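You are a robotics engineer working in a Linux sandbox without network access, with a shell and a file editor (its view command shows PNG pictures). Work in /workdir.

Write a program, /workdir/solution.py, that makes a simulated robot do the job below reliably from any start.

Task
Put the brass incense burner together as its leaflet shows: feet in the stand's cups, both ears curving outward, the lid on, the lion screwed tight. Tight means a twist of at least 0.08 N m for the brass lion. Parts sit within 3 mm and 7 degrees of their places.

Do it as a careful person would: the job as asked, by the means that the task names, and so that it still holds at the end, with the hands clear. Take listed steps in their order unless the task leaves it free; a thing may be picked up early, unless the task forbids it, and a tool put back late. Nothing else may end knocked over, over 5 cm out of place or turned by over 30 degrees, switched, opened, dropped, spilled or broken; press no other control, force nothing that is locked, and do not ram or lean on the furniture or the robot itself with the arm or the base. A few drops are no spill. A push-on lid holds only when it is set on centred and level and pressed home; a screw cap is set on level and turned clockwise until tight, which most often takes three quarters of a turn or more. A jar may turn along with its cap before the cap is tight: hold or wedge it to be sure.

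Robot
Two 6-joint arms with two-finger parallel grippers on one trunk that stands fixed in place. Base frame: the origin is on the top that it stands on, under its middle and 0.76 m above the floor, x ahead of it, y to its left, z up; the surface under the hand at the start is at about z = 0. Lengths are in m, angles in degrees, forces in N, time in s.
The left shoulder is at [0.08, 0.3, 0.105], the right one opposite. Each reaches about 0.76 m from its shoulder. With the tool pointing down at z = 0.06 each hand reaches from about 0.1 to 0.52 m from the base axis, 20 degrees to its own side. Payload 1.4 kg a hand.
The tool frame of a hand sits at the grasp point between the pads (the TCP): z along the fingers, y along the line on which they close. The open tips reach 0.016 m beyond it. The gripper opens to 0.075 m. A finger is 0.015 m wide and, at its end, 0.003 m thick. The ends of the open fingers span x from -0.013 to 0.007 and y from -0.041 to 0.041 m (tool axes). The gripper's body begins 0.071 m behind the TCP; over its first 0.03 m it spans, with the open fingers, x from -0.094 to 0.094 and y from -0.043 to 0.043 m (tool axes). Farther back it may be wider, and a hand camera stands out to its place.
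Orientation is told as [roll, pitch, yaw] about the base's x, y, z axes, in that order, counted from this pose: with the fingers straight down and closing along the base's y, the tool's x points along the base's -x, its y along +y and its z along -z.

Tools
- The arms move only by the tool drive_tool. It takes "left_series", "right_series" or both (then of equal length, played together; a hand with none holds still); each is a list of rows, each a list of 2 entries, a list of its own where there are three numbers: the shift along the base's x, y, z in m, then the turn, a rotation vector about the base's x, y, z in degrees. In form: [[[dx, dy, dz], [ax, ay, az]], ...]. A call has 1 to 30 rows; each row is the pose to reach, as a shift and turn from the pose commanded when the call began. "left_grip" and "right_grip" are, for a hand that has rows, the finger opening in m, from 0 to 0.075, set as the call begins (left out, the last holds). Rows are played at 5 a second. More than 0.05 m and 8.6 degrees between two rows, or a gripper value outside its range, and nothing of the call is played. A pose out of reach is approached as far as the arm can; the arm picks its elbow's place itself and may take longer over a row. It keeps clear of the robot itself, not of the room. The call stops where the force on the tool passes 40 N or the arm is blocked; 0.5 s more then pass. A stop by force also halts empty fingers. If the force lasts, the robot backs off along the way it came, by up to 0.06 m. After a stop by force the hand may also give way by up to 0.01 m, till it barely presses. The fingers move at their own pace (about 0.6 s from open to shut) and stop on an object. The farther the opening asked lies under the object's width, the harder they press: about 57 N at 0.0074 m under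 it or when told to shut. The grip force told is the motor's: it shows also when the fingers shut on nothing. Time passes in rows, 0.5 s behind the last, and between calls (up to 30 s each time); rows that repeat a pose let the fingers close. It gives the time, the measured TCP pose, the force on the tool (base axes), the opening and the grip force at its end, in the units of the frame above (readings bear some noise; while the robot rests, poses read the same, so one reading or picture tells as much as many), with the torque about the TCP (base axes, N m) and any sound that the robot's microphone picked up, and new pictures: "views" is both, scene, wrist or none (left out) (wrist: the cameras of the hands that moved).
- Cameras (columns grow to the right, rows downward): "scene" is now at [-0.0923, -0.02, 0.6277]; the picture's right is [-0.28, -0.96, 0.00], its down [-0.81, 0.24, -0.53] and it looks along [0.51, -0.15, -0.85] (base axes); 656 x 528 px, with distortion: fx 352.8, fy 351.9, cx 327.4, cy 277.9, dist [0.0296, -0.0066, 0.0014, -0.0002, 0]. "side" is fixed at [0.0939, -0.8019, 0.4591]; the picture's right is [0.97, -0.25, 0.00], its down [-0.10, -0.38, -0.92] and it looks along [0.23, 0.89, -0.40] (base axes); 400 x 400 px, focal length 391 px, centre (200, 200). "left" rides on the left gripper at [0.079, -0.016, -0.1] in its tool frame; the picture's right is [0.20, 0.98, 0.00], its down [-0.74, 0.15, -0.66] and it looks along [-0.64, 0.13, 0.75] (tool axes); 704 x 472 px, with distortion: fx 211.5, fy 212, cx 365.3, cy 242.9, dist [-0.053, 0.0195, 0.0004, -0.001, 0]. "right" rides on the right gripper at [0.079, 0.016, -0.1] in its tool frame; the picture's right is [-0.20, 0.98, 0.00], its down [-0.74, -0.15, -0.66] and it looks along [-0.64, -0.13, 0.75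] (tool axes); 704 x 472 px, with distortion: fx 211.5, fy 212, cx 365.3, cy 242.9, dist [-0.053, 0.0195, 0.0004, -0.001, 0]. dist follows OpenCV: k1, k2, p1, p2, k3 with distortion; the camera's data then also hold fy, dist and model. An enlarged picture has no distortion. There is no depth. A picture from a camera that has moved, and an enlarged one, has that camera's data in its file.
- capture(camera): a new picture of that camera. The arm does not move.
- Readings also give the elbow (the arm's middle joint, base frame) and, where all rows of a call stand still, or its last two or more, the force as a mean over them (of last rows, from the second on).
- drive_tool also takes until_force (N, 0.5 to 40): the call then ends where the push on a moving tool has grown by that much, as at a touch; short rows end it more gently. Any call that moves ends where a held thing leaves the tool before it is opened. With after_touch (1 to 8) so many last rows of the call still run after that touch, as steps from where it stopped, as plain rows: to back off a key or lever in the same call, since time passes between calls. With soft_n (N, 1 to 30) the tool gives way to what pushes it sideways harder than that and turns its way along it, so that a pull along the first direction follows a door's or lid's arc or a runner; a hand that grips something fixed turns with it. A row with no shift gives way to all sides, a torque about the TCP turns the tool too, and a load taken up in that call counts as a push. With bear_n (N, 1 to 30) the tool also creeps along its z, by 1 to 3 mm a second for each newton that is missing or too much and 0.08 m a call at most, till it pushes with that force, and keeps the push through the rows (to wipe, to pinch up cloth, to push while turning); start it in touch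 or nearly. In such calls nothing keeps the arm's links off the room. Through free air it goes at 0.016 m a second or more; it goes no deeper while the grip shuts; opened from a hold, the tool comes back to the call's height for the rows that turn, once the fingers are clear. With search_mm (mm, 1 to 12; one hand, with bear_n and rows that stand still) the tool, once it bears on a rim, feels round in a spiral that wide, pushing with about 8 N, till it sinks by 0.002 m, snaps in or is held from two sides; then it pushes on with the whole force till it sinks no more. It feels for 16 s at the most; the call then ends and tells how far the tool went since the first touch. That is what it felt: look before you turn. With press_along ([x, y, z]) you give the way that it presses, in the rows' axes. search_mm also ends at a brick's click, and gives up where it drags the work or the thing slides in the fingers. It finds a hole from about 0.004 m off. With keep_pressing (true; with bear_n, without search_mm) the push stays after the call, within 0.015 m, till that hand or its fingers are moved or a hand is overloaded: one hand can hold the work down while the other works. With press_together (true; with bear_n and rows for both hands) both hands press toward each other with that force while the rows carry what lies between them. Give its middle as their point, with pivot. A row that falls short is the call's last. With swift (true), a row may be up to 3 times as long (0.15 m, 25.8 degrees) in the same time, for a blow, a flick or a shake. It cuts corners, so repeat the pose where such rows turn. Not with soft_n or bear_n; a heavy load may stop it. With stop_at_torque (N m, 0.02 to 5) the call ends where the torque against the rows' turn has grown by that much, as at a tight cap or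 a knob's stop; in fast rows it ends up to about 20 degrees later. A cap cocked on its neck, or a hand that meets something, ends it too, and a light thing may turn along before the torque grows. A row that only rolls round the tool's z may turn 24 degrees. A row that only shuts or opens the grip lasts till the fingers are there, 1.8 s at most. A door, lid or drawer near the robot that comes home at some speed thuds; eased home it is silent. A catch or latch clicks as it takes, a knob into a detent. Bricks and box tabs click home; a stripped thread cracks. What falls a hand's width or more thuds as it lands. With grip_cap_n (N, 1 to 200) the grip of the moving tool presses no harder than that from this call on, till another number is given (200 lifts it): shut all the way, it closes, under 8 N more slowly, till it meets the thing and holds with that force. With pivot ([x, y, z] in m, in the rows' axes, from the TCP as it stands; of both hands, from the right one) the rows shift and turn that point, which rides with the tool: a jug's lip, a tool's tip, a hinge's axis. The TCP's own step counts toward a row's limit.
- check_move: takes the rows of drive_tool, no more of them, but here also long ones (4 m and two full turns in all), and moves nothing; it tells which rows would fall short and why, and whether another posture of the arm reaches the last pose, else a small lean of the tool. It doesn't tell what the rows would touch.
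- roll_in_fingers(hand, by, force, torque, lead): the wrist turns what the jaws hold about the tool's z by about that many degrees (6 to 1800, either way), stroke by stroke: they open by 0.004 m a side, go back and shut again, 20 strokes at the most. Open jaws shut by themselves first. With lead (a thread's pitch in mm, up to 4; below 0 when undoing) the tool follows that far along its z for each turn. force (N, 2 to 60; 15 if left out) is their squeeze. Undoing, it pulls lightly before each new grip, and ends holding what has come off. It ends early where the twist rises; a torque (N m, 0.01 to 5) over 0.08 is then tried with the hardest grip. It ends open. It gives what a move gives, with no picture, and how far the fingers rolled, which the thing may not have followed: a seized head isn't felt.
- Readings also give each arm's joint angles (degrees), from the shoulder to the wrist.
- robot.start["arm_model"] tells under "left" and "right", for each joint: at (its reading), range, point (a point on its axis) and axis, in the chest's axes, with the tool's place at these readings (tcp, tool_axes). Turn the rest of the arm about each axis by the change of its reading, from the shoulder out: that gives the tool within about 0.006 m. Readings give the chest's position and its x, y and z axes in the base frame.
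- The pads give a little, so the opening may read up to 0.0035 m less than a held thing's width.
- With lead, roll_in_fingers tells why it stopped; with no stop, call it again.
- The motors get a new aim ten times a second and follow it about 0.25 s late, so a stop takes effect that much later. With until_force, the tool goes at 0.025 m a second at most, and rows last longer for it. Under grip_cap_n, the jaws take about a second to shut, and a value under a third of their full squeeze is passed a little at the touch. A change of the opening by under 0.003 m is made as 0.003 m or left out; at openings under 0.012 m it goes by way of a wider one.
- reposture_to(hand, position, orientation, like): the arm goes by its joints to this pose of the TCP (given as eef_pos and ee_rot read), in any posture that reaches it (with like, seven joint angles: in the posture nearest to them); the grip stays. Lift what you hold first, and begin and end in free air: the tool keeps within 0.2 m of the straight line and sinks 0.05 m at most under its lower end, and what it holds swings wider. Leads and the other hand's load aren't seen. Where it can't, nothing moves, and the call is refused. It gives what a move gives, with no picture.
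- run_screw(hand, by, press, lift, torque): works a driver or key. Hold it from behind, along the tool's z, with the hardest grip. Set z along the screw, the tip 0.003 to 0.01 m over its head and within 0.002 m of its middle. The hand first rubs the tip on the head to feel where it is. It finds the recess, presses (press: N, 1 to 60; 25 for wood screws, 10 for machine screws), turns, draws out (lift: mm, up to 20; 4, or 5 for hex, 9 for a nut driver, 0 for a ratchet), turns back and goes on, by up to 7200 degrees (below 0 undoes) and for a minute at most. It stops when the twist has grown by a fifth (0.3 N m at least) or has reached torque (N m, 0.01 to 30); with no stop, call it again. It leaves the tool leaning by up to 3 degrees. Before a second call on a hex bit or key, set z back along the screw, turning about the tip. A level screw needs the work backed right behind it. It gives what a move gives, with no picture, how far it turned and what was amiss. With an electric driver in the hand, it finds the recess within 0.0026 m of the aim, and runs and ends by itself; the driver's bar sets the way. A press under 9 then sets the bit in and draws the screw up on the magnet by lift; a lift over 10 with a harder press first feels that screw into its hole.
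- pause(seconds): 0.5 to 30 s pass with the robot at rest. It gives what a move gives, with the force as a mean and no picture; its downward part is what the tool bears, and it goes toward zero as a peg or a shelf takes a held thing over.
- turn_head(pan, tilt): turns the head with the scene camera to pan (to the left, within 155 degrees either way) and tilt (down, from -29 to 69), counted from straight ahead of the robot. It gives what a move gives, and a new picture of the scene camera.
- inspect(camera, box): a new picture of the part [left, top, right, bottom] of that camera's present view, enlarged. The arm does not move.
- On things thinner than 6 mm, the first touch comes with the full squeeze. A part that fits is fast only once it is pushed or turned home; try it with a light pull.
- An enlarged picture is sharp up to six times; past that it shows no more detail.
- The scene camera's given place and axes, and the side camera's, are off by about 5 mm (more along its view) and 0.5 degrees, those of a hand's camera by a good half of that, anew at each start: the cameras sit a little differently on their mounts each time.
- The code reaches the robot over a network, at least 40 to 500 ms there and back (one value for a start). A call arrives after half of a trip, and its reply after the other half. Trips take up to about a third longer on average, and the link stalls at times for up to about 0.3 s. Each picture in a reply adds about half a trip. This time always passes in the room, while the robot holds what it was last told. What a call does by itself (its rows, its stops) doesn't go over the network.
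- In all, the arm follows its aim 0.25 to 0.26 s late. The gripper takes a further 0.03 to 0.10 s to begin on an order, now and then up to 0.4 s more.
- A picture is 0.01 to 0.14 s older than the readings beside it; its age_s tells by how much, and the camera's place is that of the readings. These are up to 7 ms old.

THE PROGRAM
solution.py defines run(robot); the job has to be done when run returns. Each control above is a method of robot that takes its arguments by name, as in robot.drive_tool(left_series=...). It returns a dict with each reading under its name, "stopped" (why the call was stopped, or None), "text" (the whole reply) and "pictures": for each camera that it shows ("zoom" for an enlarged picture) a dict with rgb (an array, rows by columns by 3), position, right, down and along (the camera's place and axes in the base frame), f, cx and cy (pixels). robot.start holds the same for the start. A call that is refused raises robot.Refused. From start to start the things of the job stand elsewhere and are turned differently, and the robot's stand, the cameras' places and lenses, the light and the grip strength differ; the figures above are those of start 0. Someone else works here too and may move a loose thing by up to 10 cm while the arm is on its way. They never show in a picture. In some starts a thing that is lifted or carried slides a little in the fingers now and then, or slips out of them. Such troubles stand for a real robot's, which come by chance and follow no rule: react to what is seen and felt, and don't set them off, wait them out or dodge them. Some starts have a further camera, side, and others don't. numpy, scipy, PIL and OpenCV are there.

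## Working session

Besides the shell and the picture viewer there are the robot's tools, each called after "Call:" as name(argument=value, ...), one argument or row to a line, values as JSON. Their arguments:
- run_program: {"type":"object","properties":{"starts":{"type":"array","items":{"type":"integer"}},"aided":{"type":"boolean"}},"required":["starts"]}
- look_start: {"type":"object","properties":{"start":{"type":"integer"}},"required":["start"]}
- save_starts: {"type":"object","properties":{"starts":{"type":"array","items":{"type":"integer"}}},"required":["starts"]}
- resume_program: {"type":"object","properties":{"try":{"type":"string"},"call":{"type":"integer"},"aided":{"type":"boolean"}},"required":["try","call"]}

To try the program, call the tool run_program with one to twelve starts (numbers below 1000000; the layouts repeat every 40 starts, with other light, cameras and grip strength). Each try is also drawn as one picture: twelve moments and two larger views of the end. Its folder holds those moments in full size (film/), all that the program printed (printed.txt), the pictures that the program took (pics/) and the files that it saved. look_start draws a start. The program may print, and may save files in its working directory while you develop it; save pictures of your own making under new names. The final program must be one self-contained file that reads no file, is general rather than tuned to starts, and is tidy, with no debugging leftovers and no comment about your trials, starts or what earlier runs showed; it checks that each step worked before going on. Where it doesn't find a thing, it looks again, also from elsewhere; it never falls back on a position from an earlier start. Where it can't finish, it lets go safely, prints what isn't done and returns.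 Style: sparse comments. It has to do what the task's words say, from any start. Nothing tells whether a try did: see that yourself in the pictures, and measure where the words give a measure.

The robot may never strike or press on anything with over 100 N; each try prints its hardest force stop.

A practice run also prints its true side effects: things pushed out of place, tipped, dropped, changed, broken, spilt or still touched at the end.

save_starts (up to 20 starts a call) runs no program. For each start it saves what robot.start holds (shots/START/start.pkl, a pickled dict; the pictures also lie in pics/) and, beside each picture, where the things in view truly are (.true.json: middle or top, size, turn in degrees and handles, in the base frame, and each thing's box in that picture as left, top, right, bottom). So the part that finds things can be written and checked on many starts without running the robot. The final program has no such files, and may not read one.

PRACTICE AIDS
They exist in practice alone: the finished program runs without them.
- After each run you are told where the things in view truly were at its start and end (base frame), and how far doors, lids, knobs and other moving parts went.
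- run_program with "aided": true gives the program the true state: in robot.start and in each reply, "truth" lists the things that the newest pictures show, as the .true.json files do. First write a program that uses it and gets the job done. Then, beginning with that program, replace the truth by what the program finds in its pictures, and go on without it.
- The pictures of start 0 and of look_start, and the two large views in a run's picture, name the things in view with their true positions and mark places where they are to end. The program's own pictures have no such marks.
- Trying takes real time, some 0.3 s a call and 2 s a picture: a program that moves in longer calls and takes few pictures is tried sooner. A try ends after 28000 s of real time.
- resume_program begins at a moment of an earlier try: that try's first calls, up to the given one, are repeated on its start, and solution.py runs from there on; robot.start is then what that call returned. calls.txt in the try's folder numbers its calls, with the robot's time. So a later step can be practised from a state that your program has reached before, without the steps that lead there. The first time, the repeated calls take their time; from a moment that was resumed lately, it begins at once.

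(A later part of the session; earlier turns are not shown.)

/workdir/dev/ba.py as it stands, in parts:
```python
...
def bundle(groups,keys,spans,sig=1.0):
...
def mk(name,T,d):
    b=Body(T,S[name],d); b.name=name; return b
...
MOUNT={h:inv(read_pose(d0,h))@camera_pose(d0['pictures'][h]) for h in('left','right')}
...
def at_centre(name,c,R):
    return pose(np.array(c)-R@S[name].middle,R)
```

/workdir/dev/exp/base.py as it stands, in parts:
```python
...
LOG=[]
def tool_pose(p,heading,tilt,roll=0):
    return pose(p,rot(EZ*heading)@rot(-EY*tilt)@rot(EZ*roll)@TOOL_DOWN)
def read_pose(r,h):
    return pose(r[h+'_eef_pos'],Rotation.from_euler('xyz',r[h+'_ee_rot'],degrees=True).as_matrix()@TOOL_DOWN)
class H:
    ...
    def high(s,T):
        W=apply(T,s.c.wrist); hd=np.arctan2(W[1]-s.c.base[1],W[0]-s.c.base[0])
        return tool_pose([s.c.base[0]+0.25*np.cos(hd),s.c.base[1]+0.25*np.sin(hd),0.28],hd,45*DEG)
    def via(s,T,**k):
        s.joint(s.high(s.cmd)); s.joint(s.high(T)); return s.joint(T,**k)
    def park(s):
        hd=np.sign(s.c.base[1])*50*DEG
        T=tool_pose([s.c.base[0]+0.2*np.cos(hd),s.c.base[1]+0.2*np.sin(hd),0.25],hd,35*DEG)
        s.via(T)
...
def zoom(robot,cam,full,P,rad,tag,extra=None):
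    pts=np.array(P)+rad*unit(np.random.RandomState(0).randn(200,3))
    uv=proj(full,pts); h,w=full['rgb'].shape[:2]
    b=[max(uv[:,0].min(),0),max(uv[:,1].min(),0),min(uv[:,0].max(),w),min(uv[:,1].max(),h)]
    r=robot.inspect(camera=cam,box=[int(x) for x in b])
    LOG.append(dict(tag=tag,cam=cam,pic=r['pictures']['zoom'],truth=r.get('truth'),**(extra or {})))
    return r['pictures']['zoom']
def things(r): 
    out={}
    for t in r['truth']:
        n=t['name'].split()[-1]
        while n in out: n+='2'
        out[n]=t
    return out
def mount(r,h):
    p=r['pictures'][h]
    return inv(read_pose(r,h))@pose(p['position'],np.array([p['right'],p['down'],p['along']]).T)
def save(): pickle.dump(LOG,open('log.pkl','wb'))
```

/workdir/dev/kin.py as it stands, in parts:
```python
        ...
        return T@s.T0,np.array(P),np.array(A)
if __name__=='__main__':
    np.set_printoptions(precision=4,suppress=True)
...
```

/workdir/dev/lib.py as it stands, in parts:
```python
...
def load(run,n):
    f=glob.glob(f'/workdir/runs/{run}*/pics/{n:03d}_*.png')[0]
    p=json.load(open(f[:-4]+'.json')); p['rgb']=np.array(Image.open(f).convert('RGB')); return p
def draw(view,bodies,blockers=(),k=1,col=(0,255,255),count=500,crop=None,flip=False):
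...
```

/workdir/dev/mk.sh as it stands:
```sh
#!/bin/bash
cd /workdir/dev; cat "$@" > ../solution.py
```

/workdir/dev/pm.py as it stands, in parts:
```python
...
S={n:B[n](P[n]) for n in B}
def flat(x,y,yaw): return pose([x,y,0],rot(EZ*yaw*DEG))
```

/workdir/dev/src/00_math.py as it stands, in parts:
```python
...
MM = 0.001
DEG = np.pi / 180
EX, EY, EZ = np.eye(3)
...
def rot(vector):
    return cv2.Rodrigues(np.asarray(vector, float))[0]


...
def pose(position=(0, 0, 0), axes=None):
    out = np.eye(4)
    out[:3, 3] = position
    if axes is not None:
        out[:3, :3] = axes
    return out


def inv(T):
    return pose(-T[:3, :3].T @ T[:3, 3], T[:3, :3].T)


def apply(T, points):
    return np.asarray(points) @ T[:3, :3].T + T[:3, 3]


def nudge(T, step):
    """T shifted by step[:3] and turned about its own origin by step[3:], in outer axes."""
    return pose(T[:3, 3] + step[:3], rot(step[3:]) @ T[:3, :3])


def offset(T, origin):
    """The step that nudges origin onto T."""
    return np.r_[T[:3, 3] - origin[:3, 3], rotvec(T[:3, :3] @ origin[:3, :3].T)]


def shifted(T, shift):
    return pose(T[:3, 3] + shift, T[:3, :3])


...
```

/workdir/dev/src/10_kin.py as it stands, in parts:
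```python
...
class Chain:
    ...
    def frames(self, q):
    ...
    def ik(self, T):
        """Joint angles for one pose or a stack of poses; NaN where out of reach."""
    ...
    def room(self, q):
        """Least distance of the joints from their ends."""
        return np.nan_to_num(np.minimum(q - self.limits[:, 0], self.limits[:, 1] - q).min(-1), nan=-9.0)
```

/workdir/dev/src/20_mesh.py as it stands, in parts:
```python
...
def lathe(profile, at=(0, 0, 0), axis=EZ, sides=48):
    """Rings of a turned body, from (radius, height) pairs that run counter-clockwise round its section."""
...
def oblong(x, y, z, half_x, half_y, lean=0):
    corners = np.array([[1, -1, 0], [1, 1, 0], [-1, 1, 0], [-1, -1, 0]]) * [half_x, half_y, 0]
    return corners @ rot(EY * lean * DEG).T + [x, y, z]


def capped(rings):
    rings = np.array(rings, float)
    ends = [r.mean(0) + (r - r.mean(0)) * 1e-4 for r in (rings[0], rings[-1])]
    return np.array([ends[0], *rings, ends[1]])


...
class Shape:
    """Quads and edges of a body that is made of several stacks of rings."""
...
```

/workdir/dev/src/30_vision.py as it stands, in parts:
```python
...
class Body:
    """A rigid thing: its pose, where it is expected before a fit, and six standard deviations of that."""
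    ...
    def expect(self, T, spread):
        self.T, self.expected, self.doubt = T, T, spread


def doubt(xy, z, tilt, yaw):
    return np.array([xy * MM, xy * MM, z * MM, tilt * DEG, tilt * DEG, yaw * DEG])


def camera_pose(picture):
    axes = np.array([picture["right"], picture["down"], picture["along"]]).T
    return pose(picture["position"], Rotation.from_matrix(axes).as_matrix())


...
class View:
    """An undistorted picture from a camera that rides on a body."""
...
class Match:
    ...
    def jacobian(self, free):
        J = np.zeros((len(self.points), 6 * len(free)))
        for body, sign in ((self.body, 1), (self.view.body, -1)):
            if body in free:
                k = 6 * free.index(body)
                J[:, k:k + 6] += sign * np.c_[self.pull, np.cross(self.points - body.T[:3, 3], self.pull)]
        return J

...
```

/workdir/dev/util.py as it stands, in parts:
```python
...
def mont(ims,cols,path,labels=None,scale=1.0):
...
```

View /workdir/dev/v1.png

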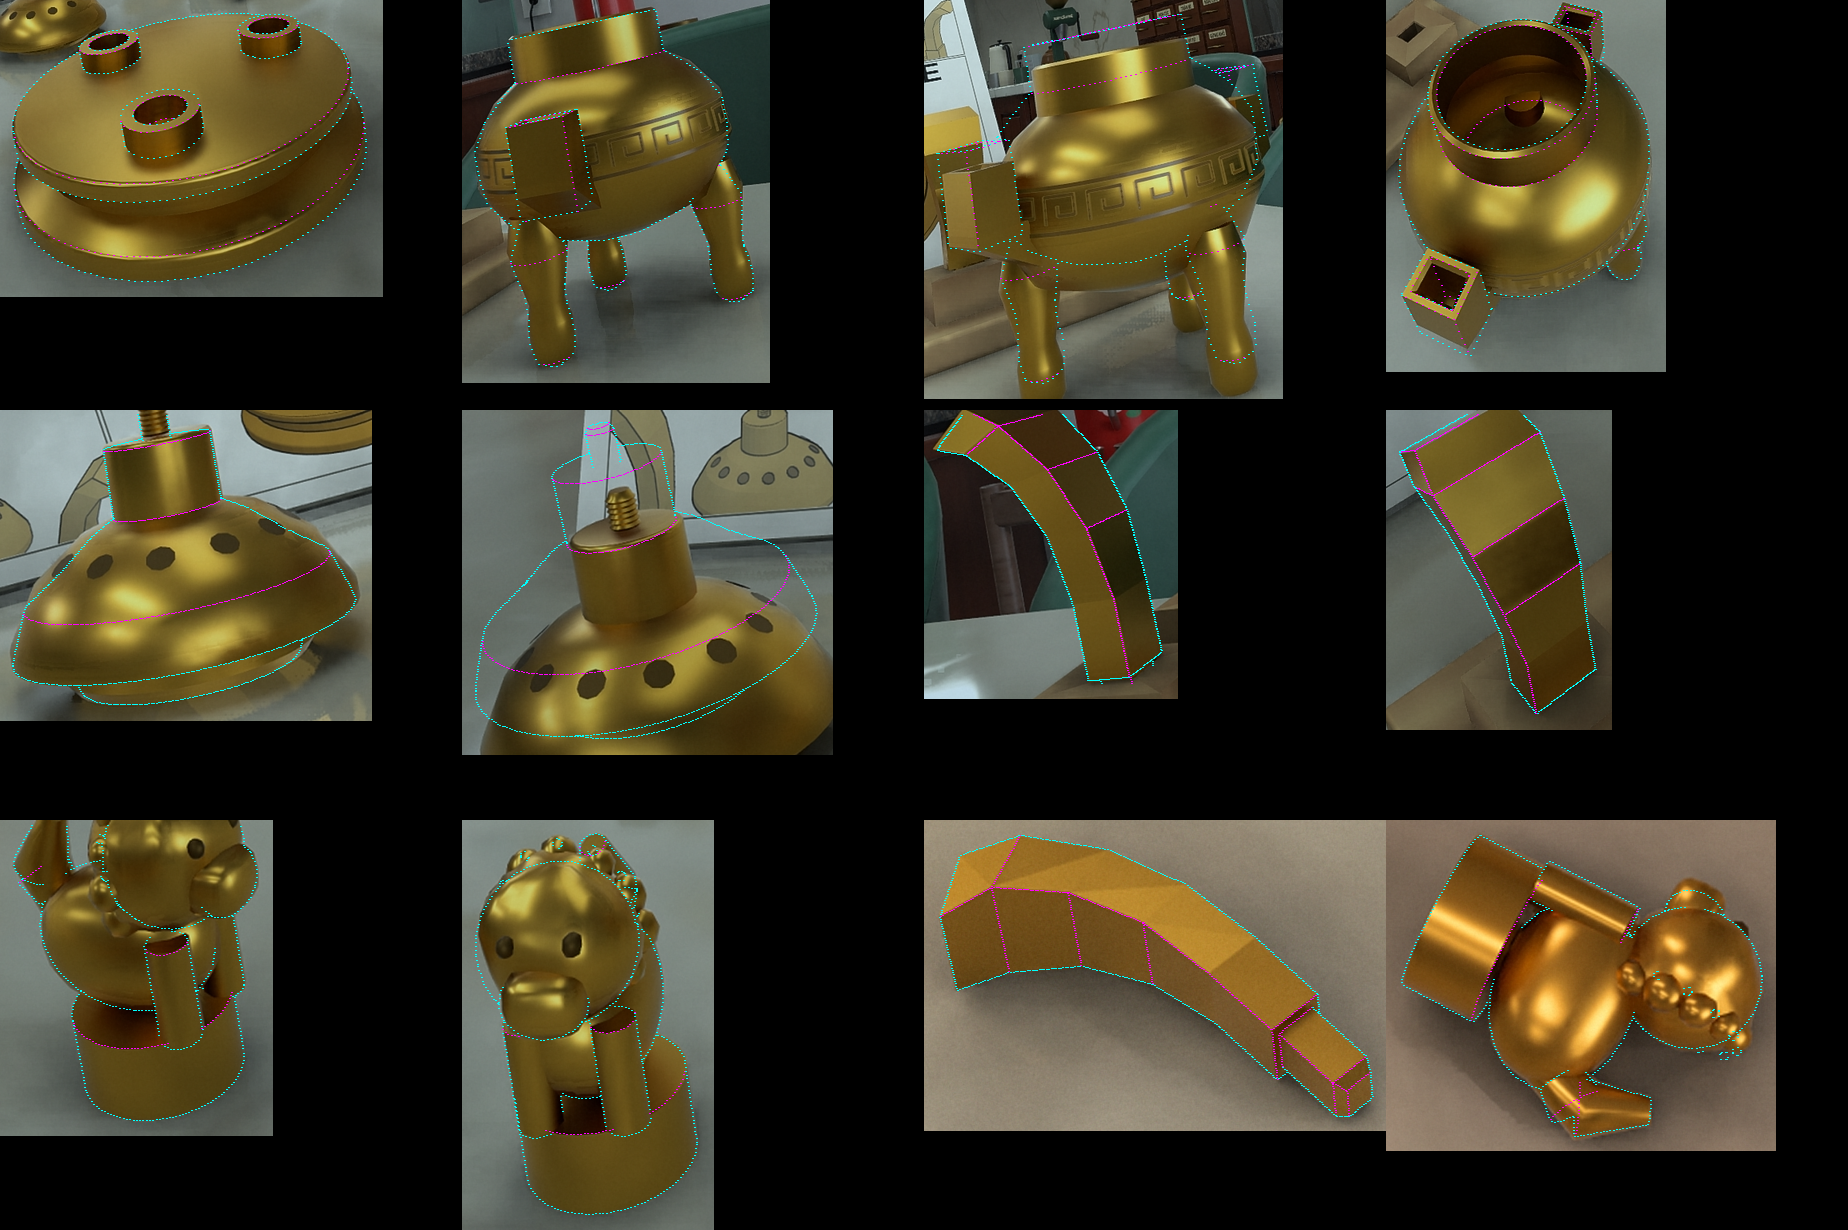

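```bash
cd /workdir/dev; python3 - <<'E'
s=open('exp/base.py').read()
s=s.replace("    r=robot.inspect(camera=cam,box=[int(x) for x in b])","    if b[2]-b[0]<20 or b[3]-b[1]<20: return None\n    r=robot.inspect(camera=cam,box=[int(x) for x in b])")
open('exp/base.py','w').write(s)
E
cat > exp/e2.py <<'E'
def run(robot):
    s=robot.start; T=things(s); rs=np.random.RandomState(1)
    L,R=H(robot,'left'),H(robot,'right')
    L.park(); R.park()
    full=robot.capture(camera='scene')['pictures']['scene']
    LOG.append(dict(tag='full',cam='scene',pic=full,truth=s['truth'],start={k:v for k,v in s.items()}))
    RAD=dict(stand=.07,bowl=.075,lid=.04,ear=.05,ear2=.05,lion=.03,block=.08)
    for n,rad in RAD.items(): zoom(robot,'scene',full,T[n]['centre'],rad+.005,n)
    zoom(robot,'scene',full,T['leaflet']['centre'],.25,'leaflet')
    lf=T['leaflet']; Tl=pose(lf['centre'],rot(EZ*lf['yaw']*DEG))
    k=0
    for hand in (R,L):
        M=mount(s,hand.h)
        for n in ['lion','lid','ear','stand','lion','bowl','ear2','lid','lion','stand','ear','lion','lid','bowl','lion','stand']:
            rad=RAD[n]
            P=np.array(T[n]['centre']); hd0=np.arctan2(P[1]-hand.c.base[1],P[0]-hand.c.base[0])
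            for it in range(3000):
                el=rs.choice([12,15,20,30,45,60,70]); dist=rad*1.5+rs.uniform(.09,.2); hd=hd0+rs.uniform(-60,60)*DEG
                cam=P-dist*np.array([np.cos(el*DEG)*np.cos(hd),np.cos(el*DEG)*np.sin(hd),-np.sin(el*DEG)])
                X=tool_pose([0,0,0],hd,(74-el)*DEG); X[:3,3]=cam-X[:3,:3]@M[:3,3]
                q=hand.c.ik(X)
                if hand.c.room(q)<5*DEG or np.linalg.norm(apply(X,hand.c.wrist)[:2]-hand.c.base[:2])<.15: continue
                pts=apply(X,np.array([[0,0,0.016],[0,0,-.04],[0,0,-.08],[.08,0,-.1],[-.04,0,-.1],[-.04,0,-.16]]))
                ok=pts[:,2].min()>0.06 and apply(inv(Tl),pts)[:,1].max()<-0.14 and np.linalg.norm(pts[:,:2],axis=1).min()>.15
                for m,rr in RAD.items():
                    c=np.array(T[m]['centre'])
                    if ((np.linalg.norm(pts[:,:2]-c[:2],axis=1)<rr+0.06)&(pts[:,2]<T[m]['foot_top_z'][1]+0.055)).any(): ok=False
                if not ok: continue
                k+=1
                r=hand.via(X,views='wrist',grip=[.075,.04,.02,0.][k%4]); p=r['pictures'][hand.h]
                ex=dict(q=hand.q(),read=read_pose(r,hand.h),cmd=hand.cmd,gap=r[hand.h+'_finger_gap'],k=k,hand=hand.h,prev=hand.c.ik(hand.high(X)))
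                LOG.append(dict(tag='full',cam=hand.h,pic=p,truth=r['truth'],**ex))
                zoom(robot,hand.h,p,P,rad+.015,n,ex)
                if k%3==0: zoom(robot,'scene',full,apply(X,[0,0,-.06]),.1,'gripper',ex)
                break
        hand.park()
    save()
E
./mk.sh src/00_math.py src/10_kin.py exp/base.py exp/e2.py
```

```text
(no output)
```

Call:
run_program(
  starts=[18,23,2],
  aided=true,
)

```text
start 18: the program ran to its end; ended at 261 s after 161 calls; force stops 0; side effects: none; picture: runs/006_start18/film.png
truly, at the start (base frame, m): burner stand middle [0.332, -0.035, 0.017], turned -45.0 degrees; burner bowl middle [0.439, -0.227, 0.052], turned -48.0 degrees; burner lid middle [0.297, 0.116, 0.025], turned -58.0 degrees; burner ear middle [0.253, 0.043, 0.02], turned 119.0 degrees; burner ear middle [0.522, -0.14, 0.053], turned 40.0 degrees; brass lion middle [0.134, -0.07, 0.01], turned -106.0 degrees; wooden ear block middle [0.488, -0.123, 0.014], turned -50.0 degrees; burner leaflet middle [0.522, 0.112, 0.133], turned -45.0 degrees; sweets box leaflet middle [0.637, 0.326, 0.133], turned 135.0 degrees; lotus seed dish middle [0.612, 0.562, 0.023], turned 145.0 degrees; dining chair middle [0.526, -0.313, -0.342], turned -132.0 degrees
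truly, at the end (base frame, m): burner stand middle [0.332, -0.035, 0.017], turned -45.0 degrees; burner bowl middle [0.495, -0.294, 0.052], turned -51.0 degrees; burner lid middle [0.297, 0.116, 0.025], turned -58.0 degrees; burner ear middle [0.253, 0.043, 0.02], turned 119.0 degrees; burner ear middle [0.522, -0.14, 0.053], turned 40.0 degrees; brass lion middle [0.134, -0.07, 0.01], turned -106.0 degrees; fish sauce bottle cap middle [-0.12, -0.163, 0.264], turned 155.0 degrees; fish sauce bottle middle [-0.12, -0.163, 0.134], turned 155.0 degrees
set left [ 0.   0.   0.   0.  -0.1  0. ]
set right [ 0.   0.2  0.  -0.   0.   0.1]

start 23: the program ran to its end; ended at 242 s after 161 calls; force stops 0; side effects: none; picture: runs/006_start23/film.png
truly, at the start (base frame, m): burner stand middle [0.216, 0.079, 0.017], turned 140.0 degrees; burner bowl middle [0.382, -0.088, 0.052], turned -42.0 degrees; burner lid middle [0.262, 0.221, 0.025], turned -85.0 degrees; burner ear middle [0.47, 0.033, 0.053], turned 34.0 degrees; burner ear middle [0.509, -0.025, 0.053], turned 34.0 degrees; brass lion middle [0.289, 0.003, 0.023], turned -35.0 degrees; burner leaflet middle [0.487, 0.218, 0.133], turned -45.0 degrees; wooden ear block middle [0.477, -0.004, 0.014], turned -56.0 degrees; sweets box leaflet middle [0.602, 0.432, 0.133], turned 135.0 degrees; dining chair middle [0.491, -0.207, -0.342], turned -132.0 degrees
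truly, at the end (base frame, m): burner stand middle [0.216, 0.079, 0.017], turned 140.0 degrees; burner bowl middle [0.382, -0.088, 0.052], turned -42.0 degrees; burner lid middle [0.262, 0.221, 0.025], turned -85.0 degrees; burner ear middle [0.47, 0.033, 0.053], turned 34.0 degrees; burner ear middle [0.509, -0.025, 0.053], turned 34.0 degrees; brass lion middle [0.289, 0.003, 0.023], turned -35.0 degrees; burner leaflet middle [0.487, 0.218, 0.133], turned -45.0 degrees
set left [0.1 0.1 0.  0.  0.  0. ]
set right [ 0.   0.3 -0.1  0.   0.   0. ]

start 2: the program ran to its end; ended at 311 s after 153 calls; force stops 0; side effects: none; picture: runs/006_start2/film.png
truly, at the start (base frame, m): burner stand middle [0.31, -0.11, 0.017], turned -90.0 degrees; burner bowl middle [0.147, -0.183, 0.052], turned -92.0 degrees; burner lid middle [0.39, 0.0, 0.025], turned -90.0 degrees; burner ear middle [0.326, 0.076, 0.012], turned 11.0 degrees; burner ear middle [0.293, -0.335, 0.053], turned -9.0 degrees; brass lion middle [0.217, 0.018, 0.01], turned -130.0 degrees; wooden ear block middle [0.284, -0.298, 0.014], turned -99.0 degrees; burner leaflet middle [0.549, -0.14, 0.133], turned -90.0 degrees
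truly, at the end (base frame, m): burner stand middle [0.347, -0.164, 0.017], turned -90.0 degrees; burner bowl middle [0.147, -0.183, 0.052], turned -92.0 degrees; burner lid middle [0.39, 0.0, 0.025], turned -90.0 degrees; burner ear middle [0.326, 0.076, 0.012], turned 11.0 degrees; burner ear middle [0.293, -0.335, 0.053], turned -9.0 degrees; brass lion middle [0.217, 0.018, 0.01], turned -130.0 degrees; wooden ear block middle [0.284, -0.298, 0.014], turned -99.0 degrees; fish sauce bottle cap middle [-0.1, 0.12, 0.264], turned 110.0 degrees
set left [ 0.1 -0.3  0.   0.   0.   0. ]
set right [ 0.1  0.3 -0.1  0.   0.   0. ]
```

```bash
cd /workdir/dev; python3 - <<'E'
import pickle,numpy as np
P=pickle.load(open('P.pkl','rb'))
P['lid']['prof']=np.array([34,7,33.6,10,31,16,27,21.3,22,25.3,16,28.3]); P['lid']['spig']=np.array([25.,24.5]); P['lid']['knob']=np.array([10.9,43,29.8,2.9,50.5])
P['lion']['mane']=np.array([0,36,9.8,2.6,2.0,0,32.]); P['lion']['head']=np.array([-6.5,36,10,10.5,9.3,0]); P['lion']['tail']=np.array([13,25.5,2.7,18.5,31,3.3,14,39.3,2.1])
P['stand']['prof']=np.array([63.9,7,56,9.5,47.4,12.9,49.8,16.5,61,21,61,25.5,60,26.5])
pickle.dump(P,open('P.pkl','wb'))
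E
cat > ds.py <<'E'
from ba import *
def things(tr): 
    out={}
    for t in tr:
        n=t['name'].split()[-1]
        while n in out: n+='2'
        out[n]=t
    return out
def dataset(run):
    L=pickle.load(open(glob.glob(f'/workdir/runs/{run}/log.pkl')[0],'rb'))
    T=things(L[0]['truth']); D=doubt(.3,.02,.02,.3)
    cam=Body(camera_pose(L[1]['pic']),None,doubt(5,5,.5,.5))
    sv={e['tag']:View(e['pic'],cam) for e in L[1:8]}
    now=things(L[1]['truth']) if False else T
    bs={n:mk(n,flat(*T[n]['centre'][:2],T[n]['yaw']),D) for n in('stand','bowl','lid','block')}
    moved={}
    for e in L:
        for n,t in things(e['truth']).items():
            if n in('stand','bowl','lid','lion') and np.abs(np.subtract(t['centre'],T[n]['centre'])).max()>.003 and n not in moved: moved[n]=(e.get('k',0),t)
    print('moved',moved)
    fix=[bs[n] for n in('stand','bowl','lid') if moved.get(n,[1])[0]>0]
    fit([sv[b.name] for b in fix],fix,[cam]+fix,spans=(12,8,5,3,2))
    for n in('ear','ear2','lion'):
        t=T[n]; nm=n[:4].strip('2'); best=None
        if t['tilt']<5: Rs=[rot(EZ*t['yaw']*DEG)@rot(EY*t['tilt']*DEG*.5)]
        elif t['tilt']==112: Rs=[rot(EZ*y*DEG)@rot(EY*112*DEG) for y in (t['yaw'],t['yaw']+180)]
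        else: Rs=[rot(EZ*y*DEG)@rot((EX if nm=='ear' else EY)*s*t['tilt']*DEG) for y in range(0,360,15) for s in(1,-1)]
        for R in Rs:
            b=mk(nm,at_centre(nm,t['centre'],R),doubt(3,1.5,4,10))
            s=max([0,*fit([sv[n]],[b],[b],[bs['block']],spans=(5,2)).values()])
            if best is None or s>best[0]: best=(s,b)
        b=bs[n]=best[1]; b.expect(b.T,doubt(2,2,4,4))
        if t['tilt']==0: b.expect(flat(*b.T[:2,3],t['yaw']),doubt(2,.02,.02,1))
    shots=[]
    for i,e in enumerate(L):
        if e['tag']=='full' and e['cam']!='scene':
            h=Body(camera_pose(e['pic'])@inv(MOUNT[e['cam']]),None,doubt(10,10,3,3)); h.e=e
            vs=[View(e['pic'],h,MOUNT[e['cam']])]+[View(x['pic'],h,MOUNT[e['cam']]) for x in L[i+1:i+2] if x['cam']==e['cam'] and x['tag']!='full']
            use=[b for n,b in bs.items() if n!='block' and moved.get(n,[99])[0]>e['k']]
            best=None
            for d in ([0,0,0],[.008,0,0],[-.008,0,0],[0,.008,0],[0,-.008,0],[0,0,.008],[0,0,-.008]):
                h.T=shifted(h.expected if not shots or shots[-1][0].e['cam']!=e['cam'] or any(d) else shifted(h.expected,offset(shots[-1][0].T,shots[-1][0].expected)[:3]),d)
                aim(vs[0],use,[bs['block']],6); fit(vs[:1],use,[h],[bs['block']],spans=(10,6)); r=fit(vs,use,[h],[bs['block']],spans=(4,2))
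                s=np.mean([0]+[x for (v,b),x in r.items() if v is vs[-1]])*2
                s=max([0]+[x for (v,b),x in r.items() if v is vs[-1]])
                if best is None or s>best[0]: best=(s,h.T)
                if s>.55: break
            h.T=best[1]; h.score=best[0]; shots.append((h,vs,use))
            for v in vs: v.blurred={}
    return dict(L=L,cam=cam,sv=sv,bs=bs,shots=shots,moved=moved)
if __name__=='__main__':
    for r in sys.argv[1:]:
        d=dataset(r); print(r,np.array([s[0].score for s in d['shots']]))
        for v in d['sv'].values(): v.blurred={}
        pickle.dump(d,open(f'ds_{r}.pkl','wb'))
E
export OMP_NUM_THREADS=1 OPENBLAS_NUM_THREADS=1; (python3 ds.py 006_start18 > o1.txt 2>&1 & python3 ds.py 006_start23 006_start2 > o2.txt 2>&1; wait); cat o1.txt o2.txt
```

```text
moved {'bowl': (0, {'name': 'burner bowl', 'centre': [0.495, -0.294, 0.052], 'size': [0.129, 0.096, 0.104], 'yaw': -51.0, 'tilt': 0, 'foot_top_z': [0.0, 0.104]})}
006_start18 [0.18 0.3  0.6  0.28 0.14 0.44 0.69 0.62 0.38 0.45 0.38 0.44 0.73 0.3  0.42 0.58 0.53 0.31 0.64 0.75 0.37 0.89 0.85 0.75 0.37 0.6  0.7  0.44 0.68 0.88 0.39 0.56]
moved {}
006_start23 [0.34 0.6  0.9  0.73 0.27 0.68 0.64 0.6  0.48 0.37 0.65 0.27 0.56 0.88 0.4  0.37 0.52 0.29 0.66 0.51 0.48 0.5  0.71 0.7  0.53 0.7  0.83 0.36 0.56 0.85 0.57 0.53]
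moved {'stand': (18, {'name': 'burner stand', 'centre': [0.343, -0.158, 0.017], 'size': [0.128, 0.128, 0.034], 'yaw': -90.0, 'tilt': 0, 'foot_top_z': [0.0, 0.034]})}
006_start2 [0.45 0.68 0.15 0.58 0.31 0.15 0.07 0.46 0.41 0.72 0.35 0.24 0.38 0.22 0.14 0.19 0.31 0.59 0.26 0.18 0.09 0.69 0.24 0.44 0.74 0.27 0.61 0.17 0.4  0.33]
```

```bash
cd /workdir/dev; cat > t4.py <<'E'
from ds import *
DS=[pickle.load(open(f'ds_006_start{s}.pkl','rb')) for s in (18,23,2)]
G=[]
for d in DS:
    for b in d['bs'].values(): b.shape=S[b.name]
    mv=d['moved']
    bs=[b for n,b in d['bs'].items() if mv.get(n,[1])[0]>0]
    G.append(([d['sv'][n] for n in d['sv'] if n!='block'],bs,[d['cam']]+[b for b in bs if b.name!='block']))
    for h,vs,use in d['shots']:
        if h.score>.42: G.append((vs[-1:],use+[d['bs']['block']],[h]))
keys=[(n,k) for n in('stand','bowl','lid','ear','lion') for k in P[n]]
import ba
bundle(G,keys,(2.5,2,2,1.5,1.5,1,1),sig=.4)
for n in P:
    for k in P[n]: print(n,k,P[n][k].round(1).tolist())
pickle.dump(P,open('P.pkl','wb'))
ims=[];lab=[]
for d in DS:
    for h,vs,use in d['shots']:
        tag=[e['tag'] for e in d['L'] if e.get('k')==h.e['k'] and e['cam']!='scene'][-1]
        if tag in('lion','lid') and h.score>.42:
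            ims.append(draw(vs[-1],[d['bs'][tag]],use,crop=12,flip=True)); lab.append(h.e['k'])
print(len(ims))
mont(ims[:20],5,'v1.png',lab)
E
time python3 t4.py
```

```text
2.5 support {'stand': 0.45, 'lid': 0.57, 'lion': 0.4, 'ear': 0.53, 'bowl': 0.44}
2 support {'stand': 0.65, 'lid': 0.73, 'lion': 0.56, 'ear': 0.63, 'bowl': 0.62}
2 support {'stand': 0.72, 'lid': 0.76, 'lion': 0.65, 'ear': 0.64, 'bowl': 0.65}
1.5 support {'stand': 0.71, 'lid': 0.62, 'lion': 0.68, 'ear': 0.64, 'bowl': 0.71}
1.5 support {'stand': 0.71, 'lid': 0.78, 'lion': 0.68, 'ear': 0.64, 'bowl': 0.66}
1 support {'stand': 0.72, 'lid': 0.78, 'lion': 0.68, 'ear': 0.64, 'bowl': 0.65}
1 support {'stand': 0.74, 'lid': 0.79, 'lion': 0.69, 'ear': 0.64, 'bowl': 0.64}
stand prof [63.6, 7.3, 56.0, 9.5, 46.8, 14.3, 49.8, 16.6, 61.0, 21.4, 60.4, 26.2, 59.6, 26.5]
stand cup [38.0, 12.0, 8.2, 34.5]
bowl prof [14.0, 30.1, 28.4, 33.9, 39.3, 41.2, 45.4, 49.8, 47.1, 58.0, 47.3, 68.5, 42.1, 77.1, 35.5, 83.3]
bowl neck [29.0, 26.0, 104.3, 88.4]
bowl leg [6.4, 1.7, 7.4, 9.2, 6.0, 17.7, 6.8, 22.4, 10.0, 34.1, 4.2, 45.3]
bowl toe [4.2, 38.0]
bowl sock [56.9, 7.3, 9.3, 51.8, 78.4, 5.4, 7.5, 4.1, 6.1, 3.0]
lid prof [33.8, 6.8, 34.0, 8.3, 30.7, 15.6, 26.2, 20.6, 21.3, 25.0, 15.7, 27.4]
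lid spig [25.0, 23.4]
lid knob [10.8, 42.8, 29.0, 2.8, 50.0]
ear ten [17.0, 2.1, 4.0, 5.9, 2.6, 4.8, 5.5, 9.0]
ear sec [5.5, 17.1, -5.5, 17.0, 9.0, 7.7, 33.0, -3.5, 33.3, 11.0, 13.8, 46.0, 2.6, 48.1, 13.0, 23.6, 55.4, 12.6, 60.5, 15.0, 33.6, 57.9, 22.6, 65.9, 13.0]
lion base [12.0, 11.1]
lion body [2.5, 20.8, 9.3, 14.0, 10.3, 8.7]
lion head [-7.5, 35.7, 11.1, 10.4, 9.9, 0.1]
lion snout [-16.8, 32.1, 6.1, 3.4, 4.5, 0.0]
lion leg [6.0, -9.1, -9.1, 25.1, 2.9]
lion tail [12.6, 25.9, 3.2, 16.2, 29.6, 4.3, 12.0, 39.0, 1.9]
lion mane [-2.7, 35.1, 10.4, 1.7, 0.3, -1.0, 31.7]
block b [70.0, 35.0, 12.0, 35.0, 0.0, 15.0, 14.0, 28.0]
23
real	0m40.255s
user	1m15.643s
sys	0m1.162s
```

View /workdir/dev/v1.png

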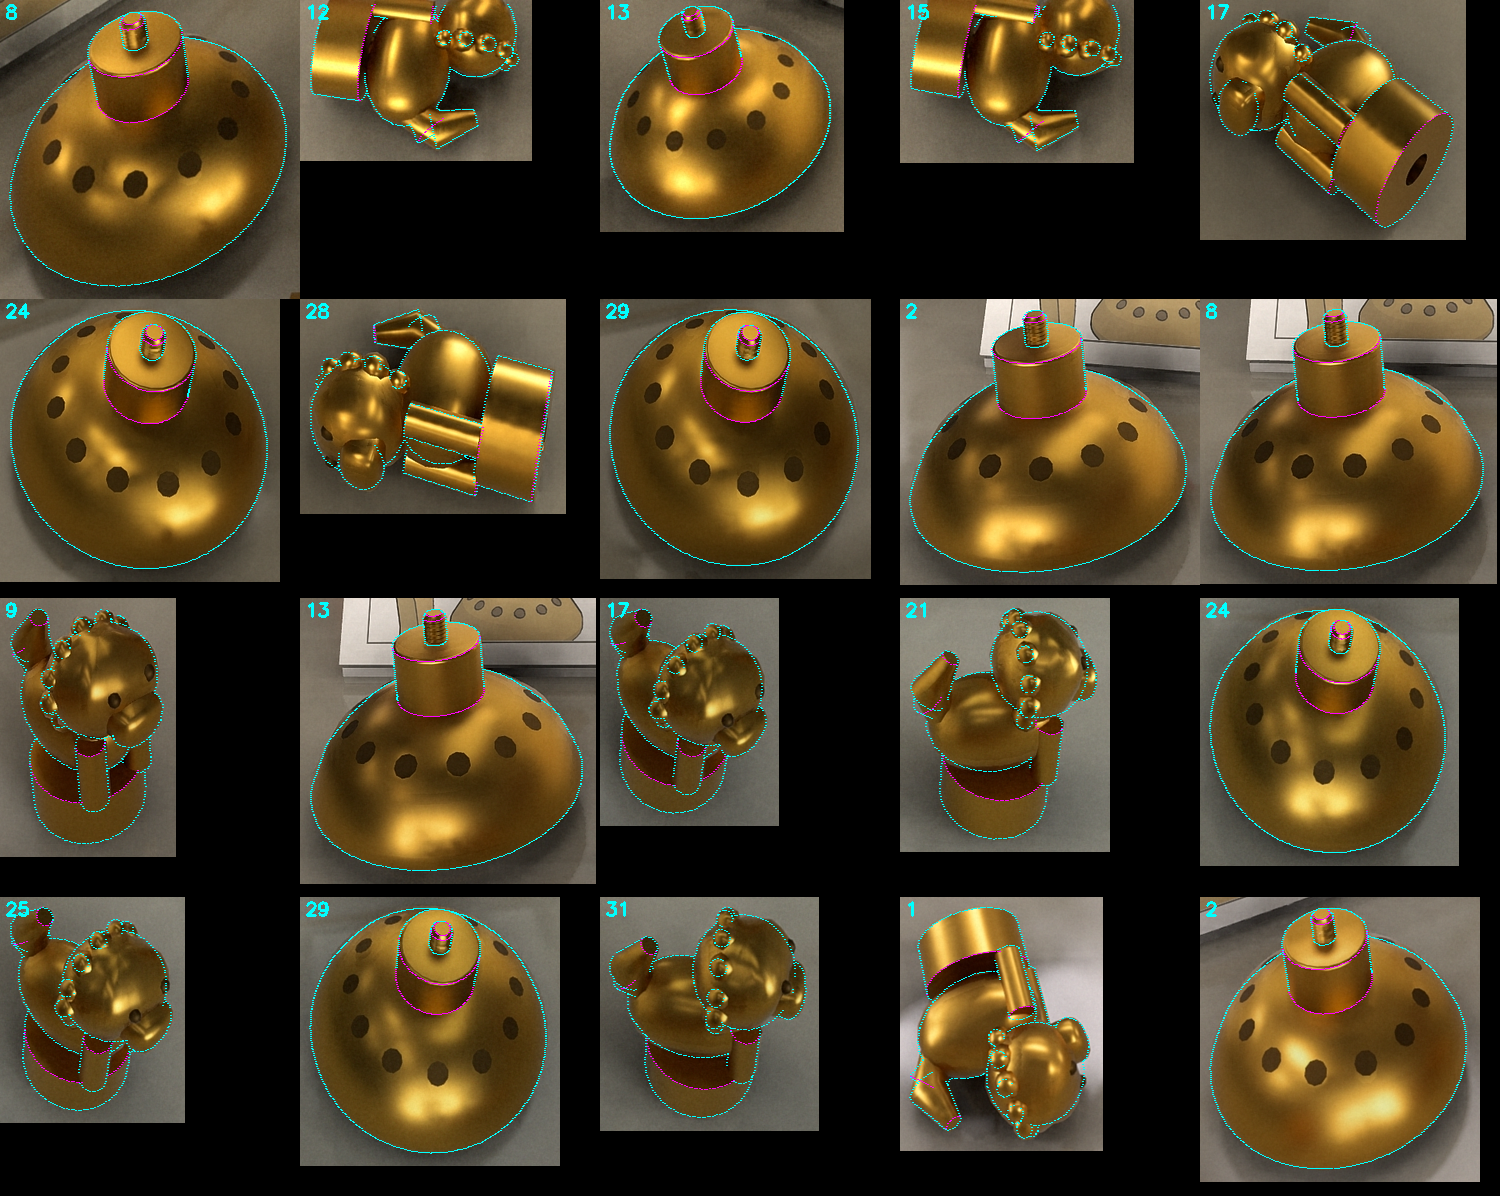

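```bash
cd /workdir/dev; cat > src/25_parts.py <<'E'


# ---------------------------------------------------------------- the parts

FEET = np.array([[38 * np.cos(a), 38 * np.sin(a), 0] for a in np.radians([30, 150, 270])])
SOCKET_OUT, SOCKET_TOP, TENON = 57, 78.3, 17
NECK_TOP, KNOB_TOP, STUD_TOP = 104.2, 42.8, 50


def stand_shape():
    spool = [(0, 0), (63.7, 0), (63.7, 7.2), (56, 9.5), (47, 14), (49.8, 16.6), (61, 21.4), (60.6, 25.8),
             (59.6, 26.4), (0, 26.4)]
    cup = [(0, 26), (12, 26.39), (12, 34.4), (8.2, 34.4), (8.2, 26.5), (0, 26.5)]
    return Shape([lathe(spool)] + [lathe(cup, at, sides=24) for at in FEET])


def bowl_shape():
    belly = [(0, 30), (14, 30), (28.4, 33.9), (39.3, 41.2), (45.4, 49.8), (47.2, 58), (47.3, 68.5), (42.1, 77.1),
             (35.5, 83.3), (29, 88.3), (29, NECK_TOP), (26, NECK_TOP), (26, 60), (0, 60)]
    leg = [(0, 0), (4.2, 0), (6.4, 1.7), (7.4, 9), (6, 17.7), (6.8, 22.4), (9.9, 34), (4.2, 45.3), (0, 45.3)]
    socket = [(51.8, 7.3, 9.3), (SOCKET_TOP, 7.3, 9.3), (SOCKET_TOP, 5.4, 7.4), (75.5, 4.3, 6.3), (58, 4.3, 6.3)]
    return Shape([lathe(belly)] + [lathe(leg, at, sides=16) for at in FEET]
                 + [capped([oblong(x, 0, *ring) for ring in socket]) for x in (SOCKET_OUT, -SOCKET_OUT)])


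def lid_shape():
    dome = [(0, 0), (23.4, 0), (25, 6.8), (33.8, 6.8), (34, 8.3), (30.7, 15.6), (26.2, 20.6), (21.3, 25),
            (15.7, 27.4), (10.8, 29), (10.8, KNOB_TOP), (0, KNOB_TOP)]
    stud = [(0, 42.3), (2.8, KNOB_TOP), (2.8, 49), (2.1, STUD_TOP), (0, STUD_TOP)]
    return Shape([lathe(dome), lathe(stud, sides=16)])


def ear_shape():
    """Origin at the shoulder, tenon down, curving toward x."""
    tenon = [(-TENON, 2.6, 4.7), (2.2 - TENON, 4, 6), (0, 4, 6), (0, 5.5, 9)]
    blade = [(5.5, 17, -5.5, 17, 9), (7.7, 33, -3.5, 33.3, 11), (13.8, 46, 2.6, 48.1, 13),
             (23.6, 55.4, 12.6, 60.5, 15), (33.6, 57.9, 22.6, 65.9, 13)]
    rings = [oblong(0, 0, *ring) for ring in tenon]
    rings += [[[xi, -w, zi], [xi, w, zi], [xo, w, zo], [xo, -w, zo]] for xi, zi, xo, zo, w in blade]
    return Shape([capped(rings)], crease=8)


def lion_shape():
    """Origin under the base, facing -y."""
    stacks = [lathe([(0, 5), (3.1, 5), (3.1, 0), (12, 0), (12, 11), (0, 11)], sides=32),
              egg([0, 2.5, 20.8], [9.3, 14, 10.3], 9, 24), egg([0, -7.5, 35.7], [11, 10.4, 9.9], 0, 24),
              egg([0, -16.8, 32.1], [6.1, 3.5, 4.4], 0, 16),
              rod([0, 12.6, 25.9], [0, 16.2, 29.6], 3.2, 4.3), rod([0, 16.2, 29.6], [0, 12, 39], 4.3, 1.9)]
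    stacks += [rod([x, -9.1, 10.5], [x, -9.1, 25.1], 2.9) for x in (-6, 6)]
    stacks += [egg([10.4 * np.sin(a), -2.7, 35.1 + 10.4 * np.cos(a)], 1.9, 0, 10)
               for a in np.arange(-4, 5) * 31.7 * DEG]
    return Shape(stacks, crease=50)


def block_shape():
    return Shape([box(0, 0, 0, 12, 70, 35)] + [box(x, 0, 11.9, 28, 16.5, 16.5) for x in (-35, 35)])


SHAPES = {"stand": stand_shape(), "bowl": bowl_shape(), "lid": lid_shape(), "ear": ear_shape(),
          "lion": lion_shape(), "block": block_shape()}
E
cat > em.py <<'E'
from ds import *
for n in S: S[n]=SHAPES[n]
def grav(ch,q):
    T,p,a=ch.frames(q); W=apply(T,ch.wrist)
    cs=[((p[1]+p[2])/2,1.3,1),((p[2]+p[3])/2,1.0,2),((p[3]+W)/2,.45,3),(W,.4,4),(W+.07*T[:3,2],.75,5)]
    return np.array([sum(m*np.cross(c-p[j],-9.81*EZ)@a[j] for c,m,k in cs if k>=j) for j in range(6)])
def design(ch,e,feats):
    q=ch.ik(e['read']); J=ch.jacobian(q); R=e['read'][:3,:3]; g=grav(ch,q)
    Ad=np.zeros((6,6)); Ad[:3,:3]=R; Ad[3:,3:]=R; Ad[:3,3:]=np.cross(R@MOUNT[e['cam']][:3,3],R.T).T
    X=dict(off=(J*2*DEG),mount=Ad*np.r_[[3*MM]*3,[.4*DEG]*3],grav=J*g*np.array([0,.3,.3,1,1,1])*DEG,dirn=J*np.sign(q-e['prev'])*.5*DEG,sg=J*np.tanh(g/.05)*.5*DEG,
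       base=np.vstack([np.c_[np.eye(3),np.cross(np.eye(3),e['read'][:3,3]-ch.base).T],np.c_[np.zeros((3,3)),np.eye(3)]])*np.r_[[3*MM]*3,[.5*DEG]*3],
       gain=J*(q-np.radians([0,0,100,50,90,0]))*.01)
    return np.hstack([X[f] for f in feats])
def solve(ch,hs,feats):
    X=np.array([design(ch,h.e,feats) for h in hs]); Y=np.array([offset(h.T,h.expected) for h in hs]); sg=np.r_[[.7*MM]*3,[.2*DEG]*3]
    w=np.ones(len(hs))
    for it in range(8):
        A=(X/sg[:,None]*w[:,None,None]).reshape(-1,X.shape[2]); b=(Y/sg*w[:,None]).ravel()
        th=np.linalg.solve(A.T@A+np.eye(A.shape[1]),A.T@b); r=Y-X@th
        w=1/np.sqrt(1+((r/sg)**2).mean(1)/2)
    return th,r
if __name__=='__main__':
  for s in (18,23,2):
    d=pickle.load(open(f'ds_006_start{s}.pkl','rb'))
    for b in d['bs'].values(): b.shape=S[b.name]
    fix=[b for n,b in d['bs'].items() if n!='block' and d['moved'].get(n,[1])[0]>0]
    fit([v for n,v in d['sv'].items() if n!='block'],fix,fix+[d['cam']],[d['bs']['block']],spans=(3,2,1))
    for hand in('right','left'):
        sh=[x for x in d['shots'] if x[0].e['cam']==hand]; ch=CH[hand]
        for rnd in range(2):
            good=[x[0] for x in sh if x[0].score>.45]
            th,r=solve(ch,good,['off','mount','grav'])
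            for h,vs,use in sh:
                best=None
                for T0,am in ((h.T,0),(nudge(h.expected,design(ch,h.e,['off','mount','grav'])@th),0),(nudge(h.expected,design(ch,h.e,['off','mount','grav'])@th),3)):
                    h.T=T0
                    if am: aim(vs[0],use,[d['bs']['block']],am)
                    rr=fit(vs,use,[h],[d['bs']['block']],spans=(5,3,1.5,1)); sc=np.mean([x for x in rr.values()] or [0])
                    if best is None or sc>best[0]: best=(sc,h.T)
                    if sc>.55: break
                h.score,h.T=best
                for v in vs: v.blurred={}
        print(s,hand,np.array([x[0].score for x in sh]))
        good=[x[0] for x in sh if x[0].score>.45]
        print(' raw mean',np.mean([offset(h.T,h.expected)/U for h in good],0),'std',np.std([offset(h.T,h.expected)/U for h in good],0))
    for v in d['sv'].values(): v.blurred={}
    pickle.dump(d,open(f'ds_006_start{s}.pkl','wb'))
E
time python3 em.py; cat > t5.py <<'E'
from em import *
H=[]
for s in (18,23,2):
    d=pickle.load(open(f'ds_006_start{s}.pkl','rb'))
    for hand in('right','left'): H.append((s,hand,[x[0] for x in d['shots'] if x[0].e['cam']==hand and x[0].score>.45]))
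pickle.dump([(s,hand,[Body(h.T) for h in hs],[(h.expected,{k:v for k,v in h.e.items() if k not in('pic','truth')}) for h in hs]) for s,hand,hs in H],open('hs.pkl','wb'))
for feats in (['off'],['off','mount'],['off','mount','base'],['off','mount','grav'],['off','mount','grav','dirn'],['off','mount','grav','sg'],['off','mount','grav','gain'],['off','mount','grav','sg','dirn','base']):
    R=[]
    for s,hand,hs in H:
        for i in range(len(hs)):
            th,_=solve(CH[hand],hs[:i]+hs[i+1:],feats); R.append((offset(hs[i].T,hs[i].expected)-design(CH[hand],hs[i].e,feats)@th)/U)
    print(feats,np.median(np.abs(R),0)*1.48,np.std(R,0))
for s,hand,hs in H:
    th,r=solve(CH[hand],hs,['off','mount','grav','sg','dirn']); print(s,hand,len(hs)); print(th.reshape(-1,6)*np.array([[2]*6,[3,3,3,.4,.4,.4],[0,.3,.3,1,1,1],[.5]*6,[.5]*6]))
E
python3 t5.py
```

```text
18 right [0.55 0.49 0.55 0.37 0.59 0.47 0.59 0.46 0.33 0.47 0.52 0.56 0.4  0.51 0.45 0.5 ]
 raw mean [  2.82 -20.18  -7.92  -3.64   3.37  -3.75] std [6.98 8.84 6.36 2.38 1.71 1.07]
18 left [0.64 0.41 0.43 0.43 0.63 0.78 0.73 0.5  0.64 0.35 0.52 0.66 0.57 0.76 0.64 0.55]
 raw mean [-0.25 -1.64 -5.74  0.36 -1.25 -1.48] std [1.24 2.41 2.44 0.57 0.51 0.59]
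23 right [0.47 0.77 0.69 0.61 0.57 0.59 0.65 0.7  0.55 0.54 0.57 0.55 0.73 0.57 0.56 0.57]
 raw mean [ 3.29  2.4   1.38 -2.14 -2.61  1.46] std [1.38 1.65 1.63 0.37 0.58 0.79]
23 left [0.55 0.51 0.53 0.52 0.7  0.53 0.58 0.75 0.62 0.48 0.55 0.62 0.56 0.58 0.63 0.49]
 raw mean [-6.15 -3.4   3.04  0.79 -2.19 -0.85] std [1.49 2.29 1.67 0.41 0.35 0.69]
2 right [0.67 0.52 0.43 0.55 0.54 0.49 0.42 0.71 0.47 0.49 0.63 0.51 0.58 0.35]
 raw mean [-1.26 -2.28 -0.81 -2.01 -1.88  0.61] std [2.45 1.79 1.58 0.38 0.88 0.97]
2 left [0.53 0.41 0.45 0.63 0.55 0.43 0.49 0.47 0.52 0.47 0.62 0.43 0.55 0.43 0.59 0.6 ]
 raw mean [-5.91  5.77  1.94  0.16  0.56  3.01] std [1.91 4.72 3.35 0.81 1.13 0.72]
['off'] [1.94 2.63 2.55 0.74 0.43 0.68] [2.76 3.69 3.16 0.64 0.53 0.79]
['off', 'mount'] [1.52 1.5  2.32 0.6  0.51 0.71] [2.42 3.52 2.74 0.59 0.51 0.77]
['off', 'mount', 'base'] [1.15 1.04 1.35 0.37 0.47 0.66] [1.44 1.37 1.57 0.42 0.45 0.69]
['off', 'mount', 'grav'] [1.53 1.79 2.12 0.6  0.46 0.65] [2.35 3.66 2.77 0.58 0.56 0.73]
['off', 'mount', 'grav', 'dirn'] [1.52 1.58 1.84 0.54 0.36 0.46] [2.35 3.35 2.31 0.58 0.53 0.6 ]
['off', 'mount', 'grav', 'sg'] [1.6  1.66 2.14 0.53 0.44 0.57] [2.37 3.66 2.79 0.57 0.56 0.66]
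['off', 'mount', 'grav', 'gain'] [1.51 1.48 1.87 0.51 0.39 0.42] [2.7  2.52 2.25 0.59 0.6  0.58]
['off', 'mount', 'grav', 'sg', 'dirn', 'base'] [1.16 0.91 1.19 0.27 0.38 0.46] [1.45 1.52 1.55 0.33 0.46 0.47]
18 right 12
[[-2.62  0.53 -1.32  5.08  0.7   1.59]
 [ 1.51 -2.64  0.37 -0.52 -0.28  0.17]
 [ 0.    0.22  0.05  0.4  -1.15 -0.  ]
 [ 0.    0.03 -0.08  0.32 -0.26 -0.  ]
 [-0.43 -0.56  0.74  0.31 -1.   -0.37]]
18 left 12
[[ 1.03 -1.17  2.88 -1.31  0.96 -1.06]
 [-1.73  2.7   1.92  0.22  0.16 -0.05]
 [ 0.    0.16 -0.28 -0.08  0.   -0.  ]
 [ 0.   -0.07  0.18 -0.1   0.26 -0.  ]
 [-0.19 -0.53 -0.03 -0.15 -0.06 -0.52]]
23 right 16
[[ 1.27  0.5  -2.06 -0.05  2.64 -1.96]
 [-2.48 -0.04  2.75  0.22 -0.29 -0.09]
 [ 0.   -0.01  0.23  0.93  0.38  0.  ]
 [ 0.    0.03 -0.13 -0.    0.26  0.  ]
 [-0.07 -0.07 -0.03 -0.08 -0.23 -0.27]]
23 left 16
[[ 1.48 -0.9   1.02 -1.05  1.77 -0.31]
 [ 4.17 -3.32 -3.36 -0.41  0.03  0.12]
 [ 0.    0.06 -0.1   0.15  0.32 -0.  ]
 [ 0.   -0.06  0.06 -0.07  0.13 -0.  ]
 [-0.07 -0.06 -0.12 -0.19  0.06 -0.16]]
2 right 11
[[ 0.94 -0.11 -0.34  0.01  2.77  0.38]
 [-0.14  1.13  0.39  0.25 -0.35 -0.03]
 [ 0.   -0.06  0.11  1.    0.01 -0.  ]
 [ 0.   -0.01 -0.02  0.03  0.4  -0.  ]
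 [ 0.1   0.53 -0.23  0.   -0.19 -0.57]]
2 left 12
[[ 0.1  -1.14  0.49 -0.35  0.87  3.12]
 [ 1.75 -1.98 -4.67  0.31 -0.59 -0.06]
 [ 0.    0.07  0.1   0.94  1.12 -0.  ]
 [ 0.   -0.07  0.03  0.    0.14 -0.  ]
 [-0.04 -0.08 -0.02 -0.05 -0.26 -0.23]]
real	1m42.713s
user	3m15.065s
sys	0m1.179s
```

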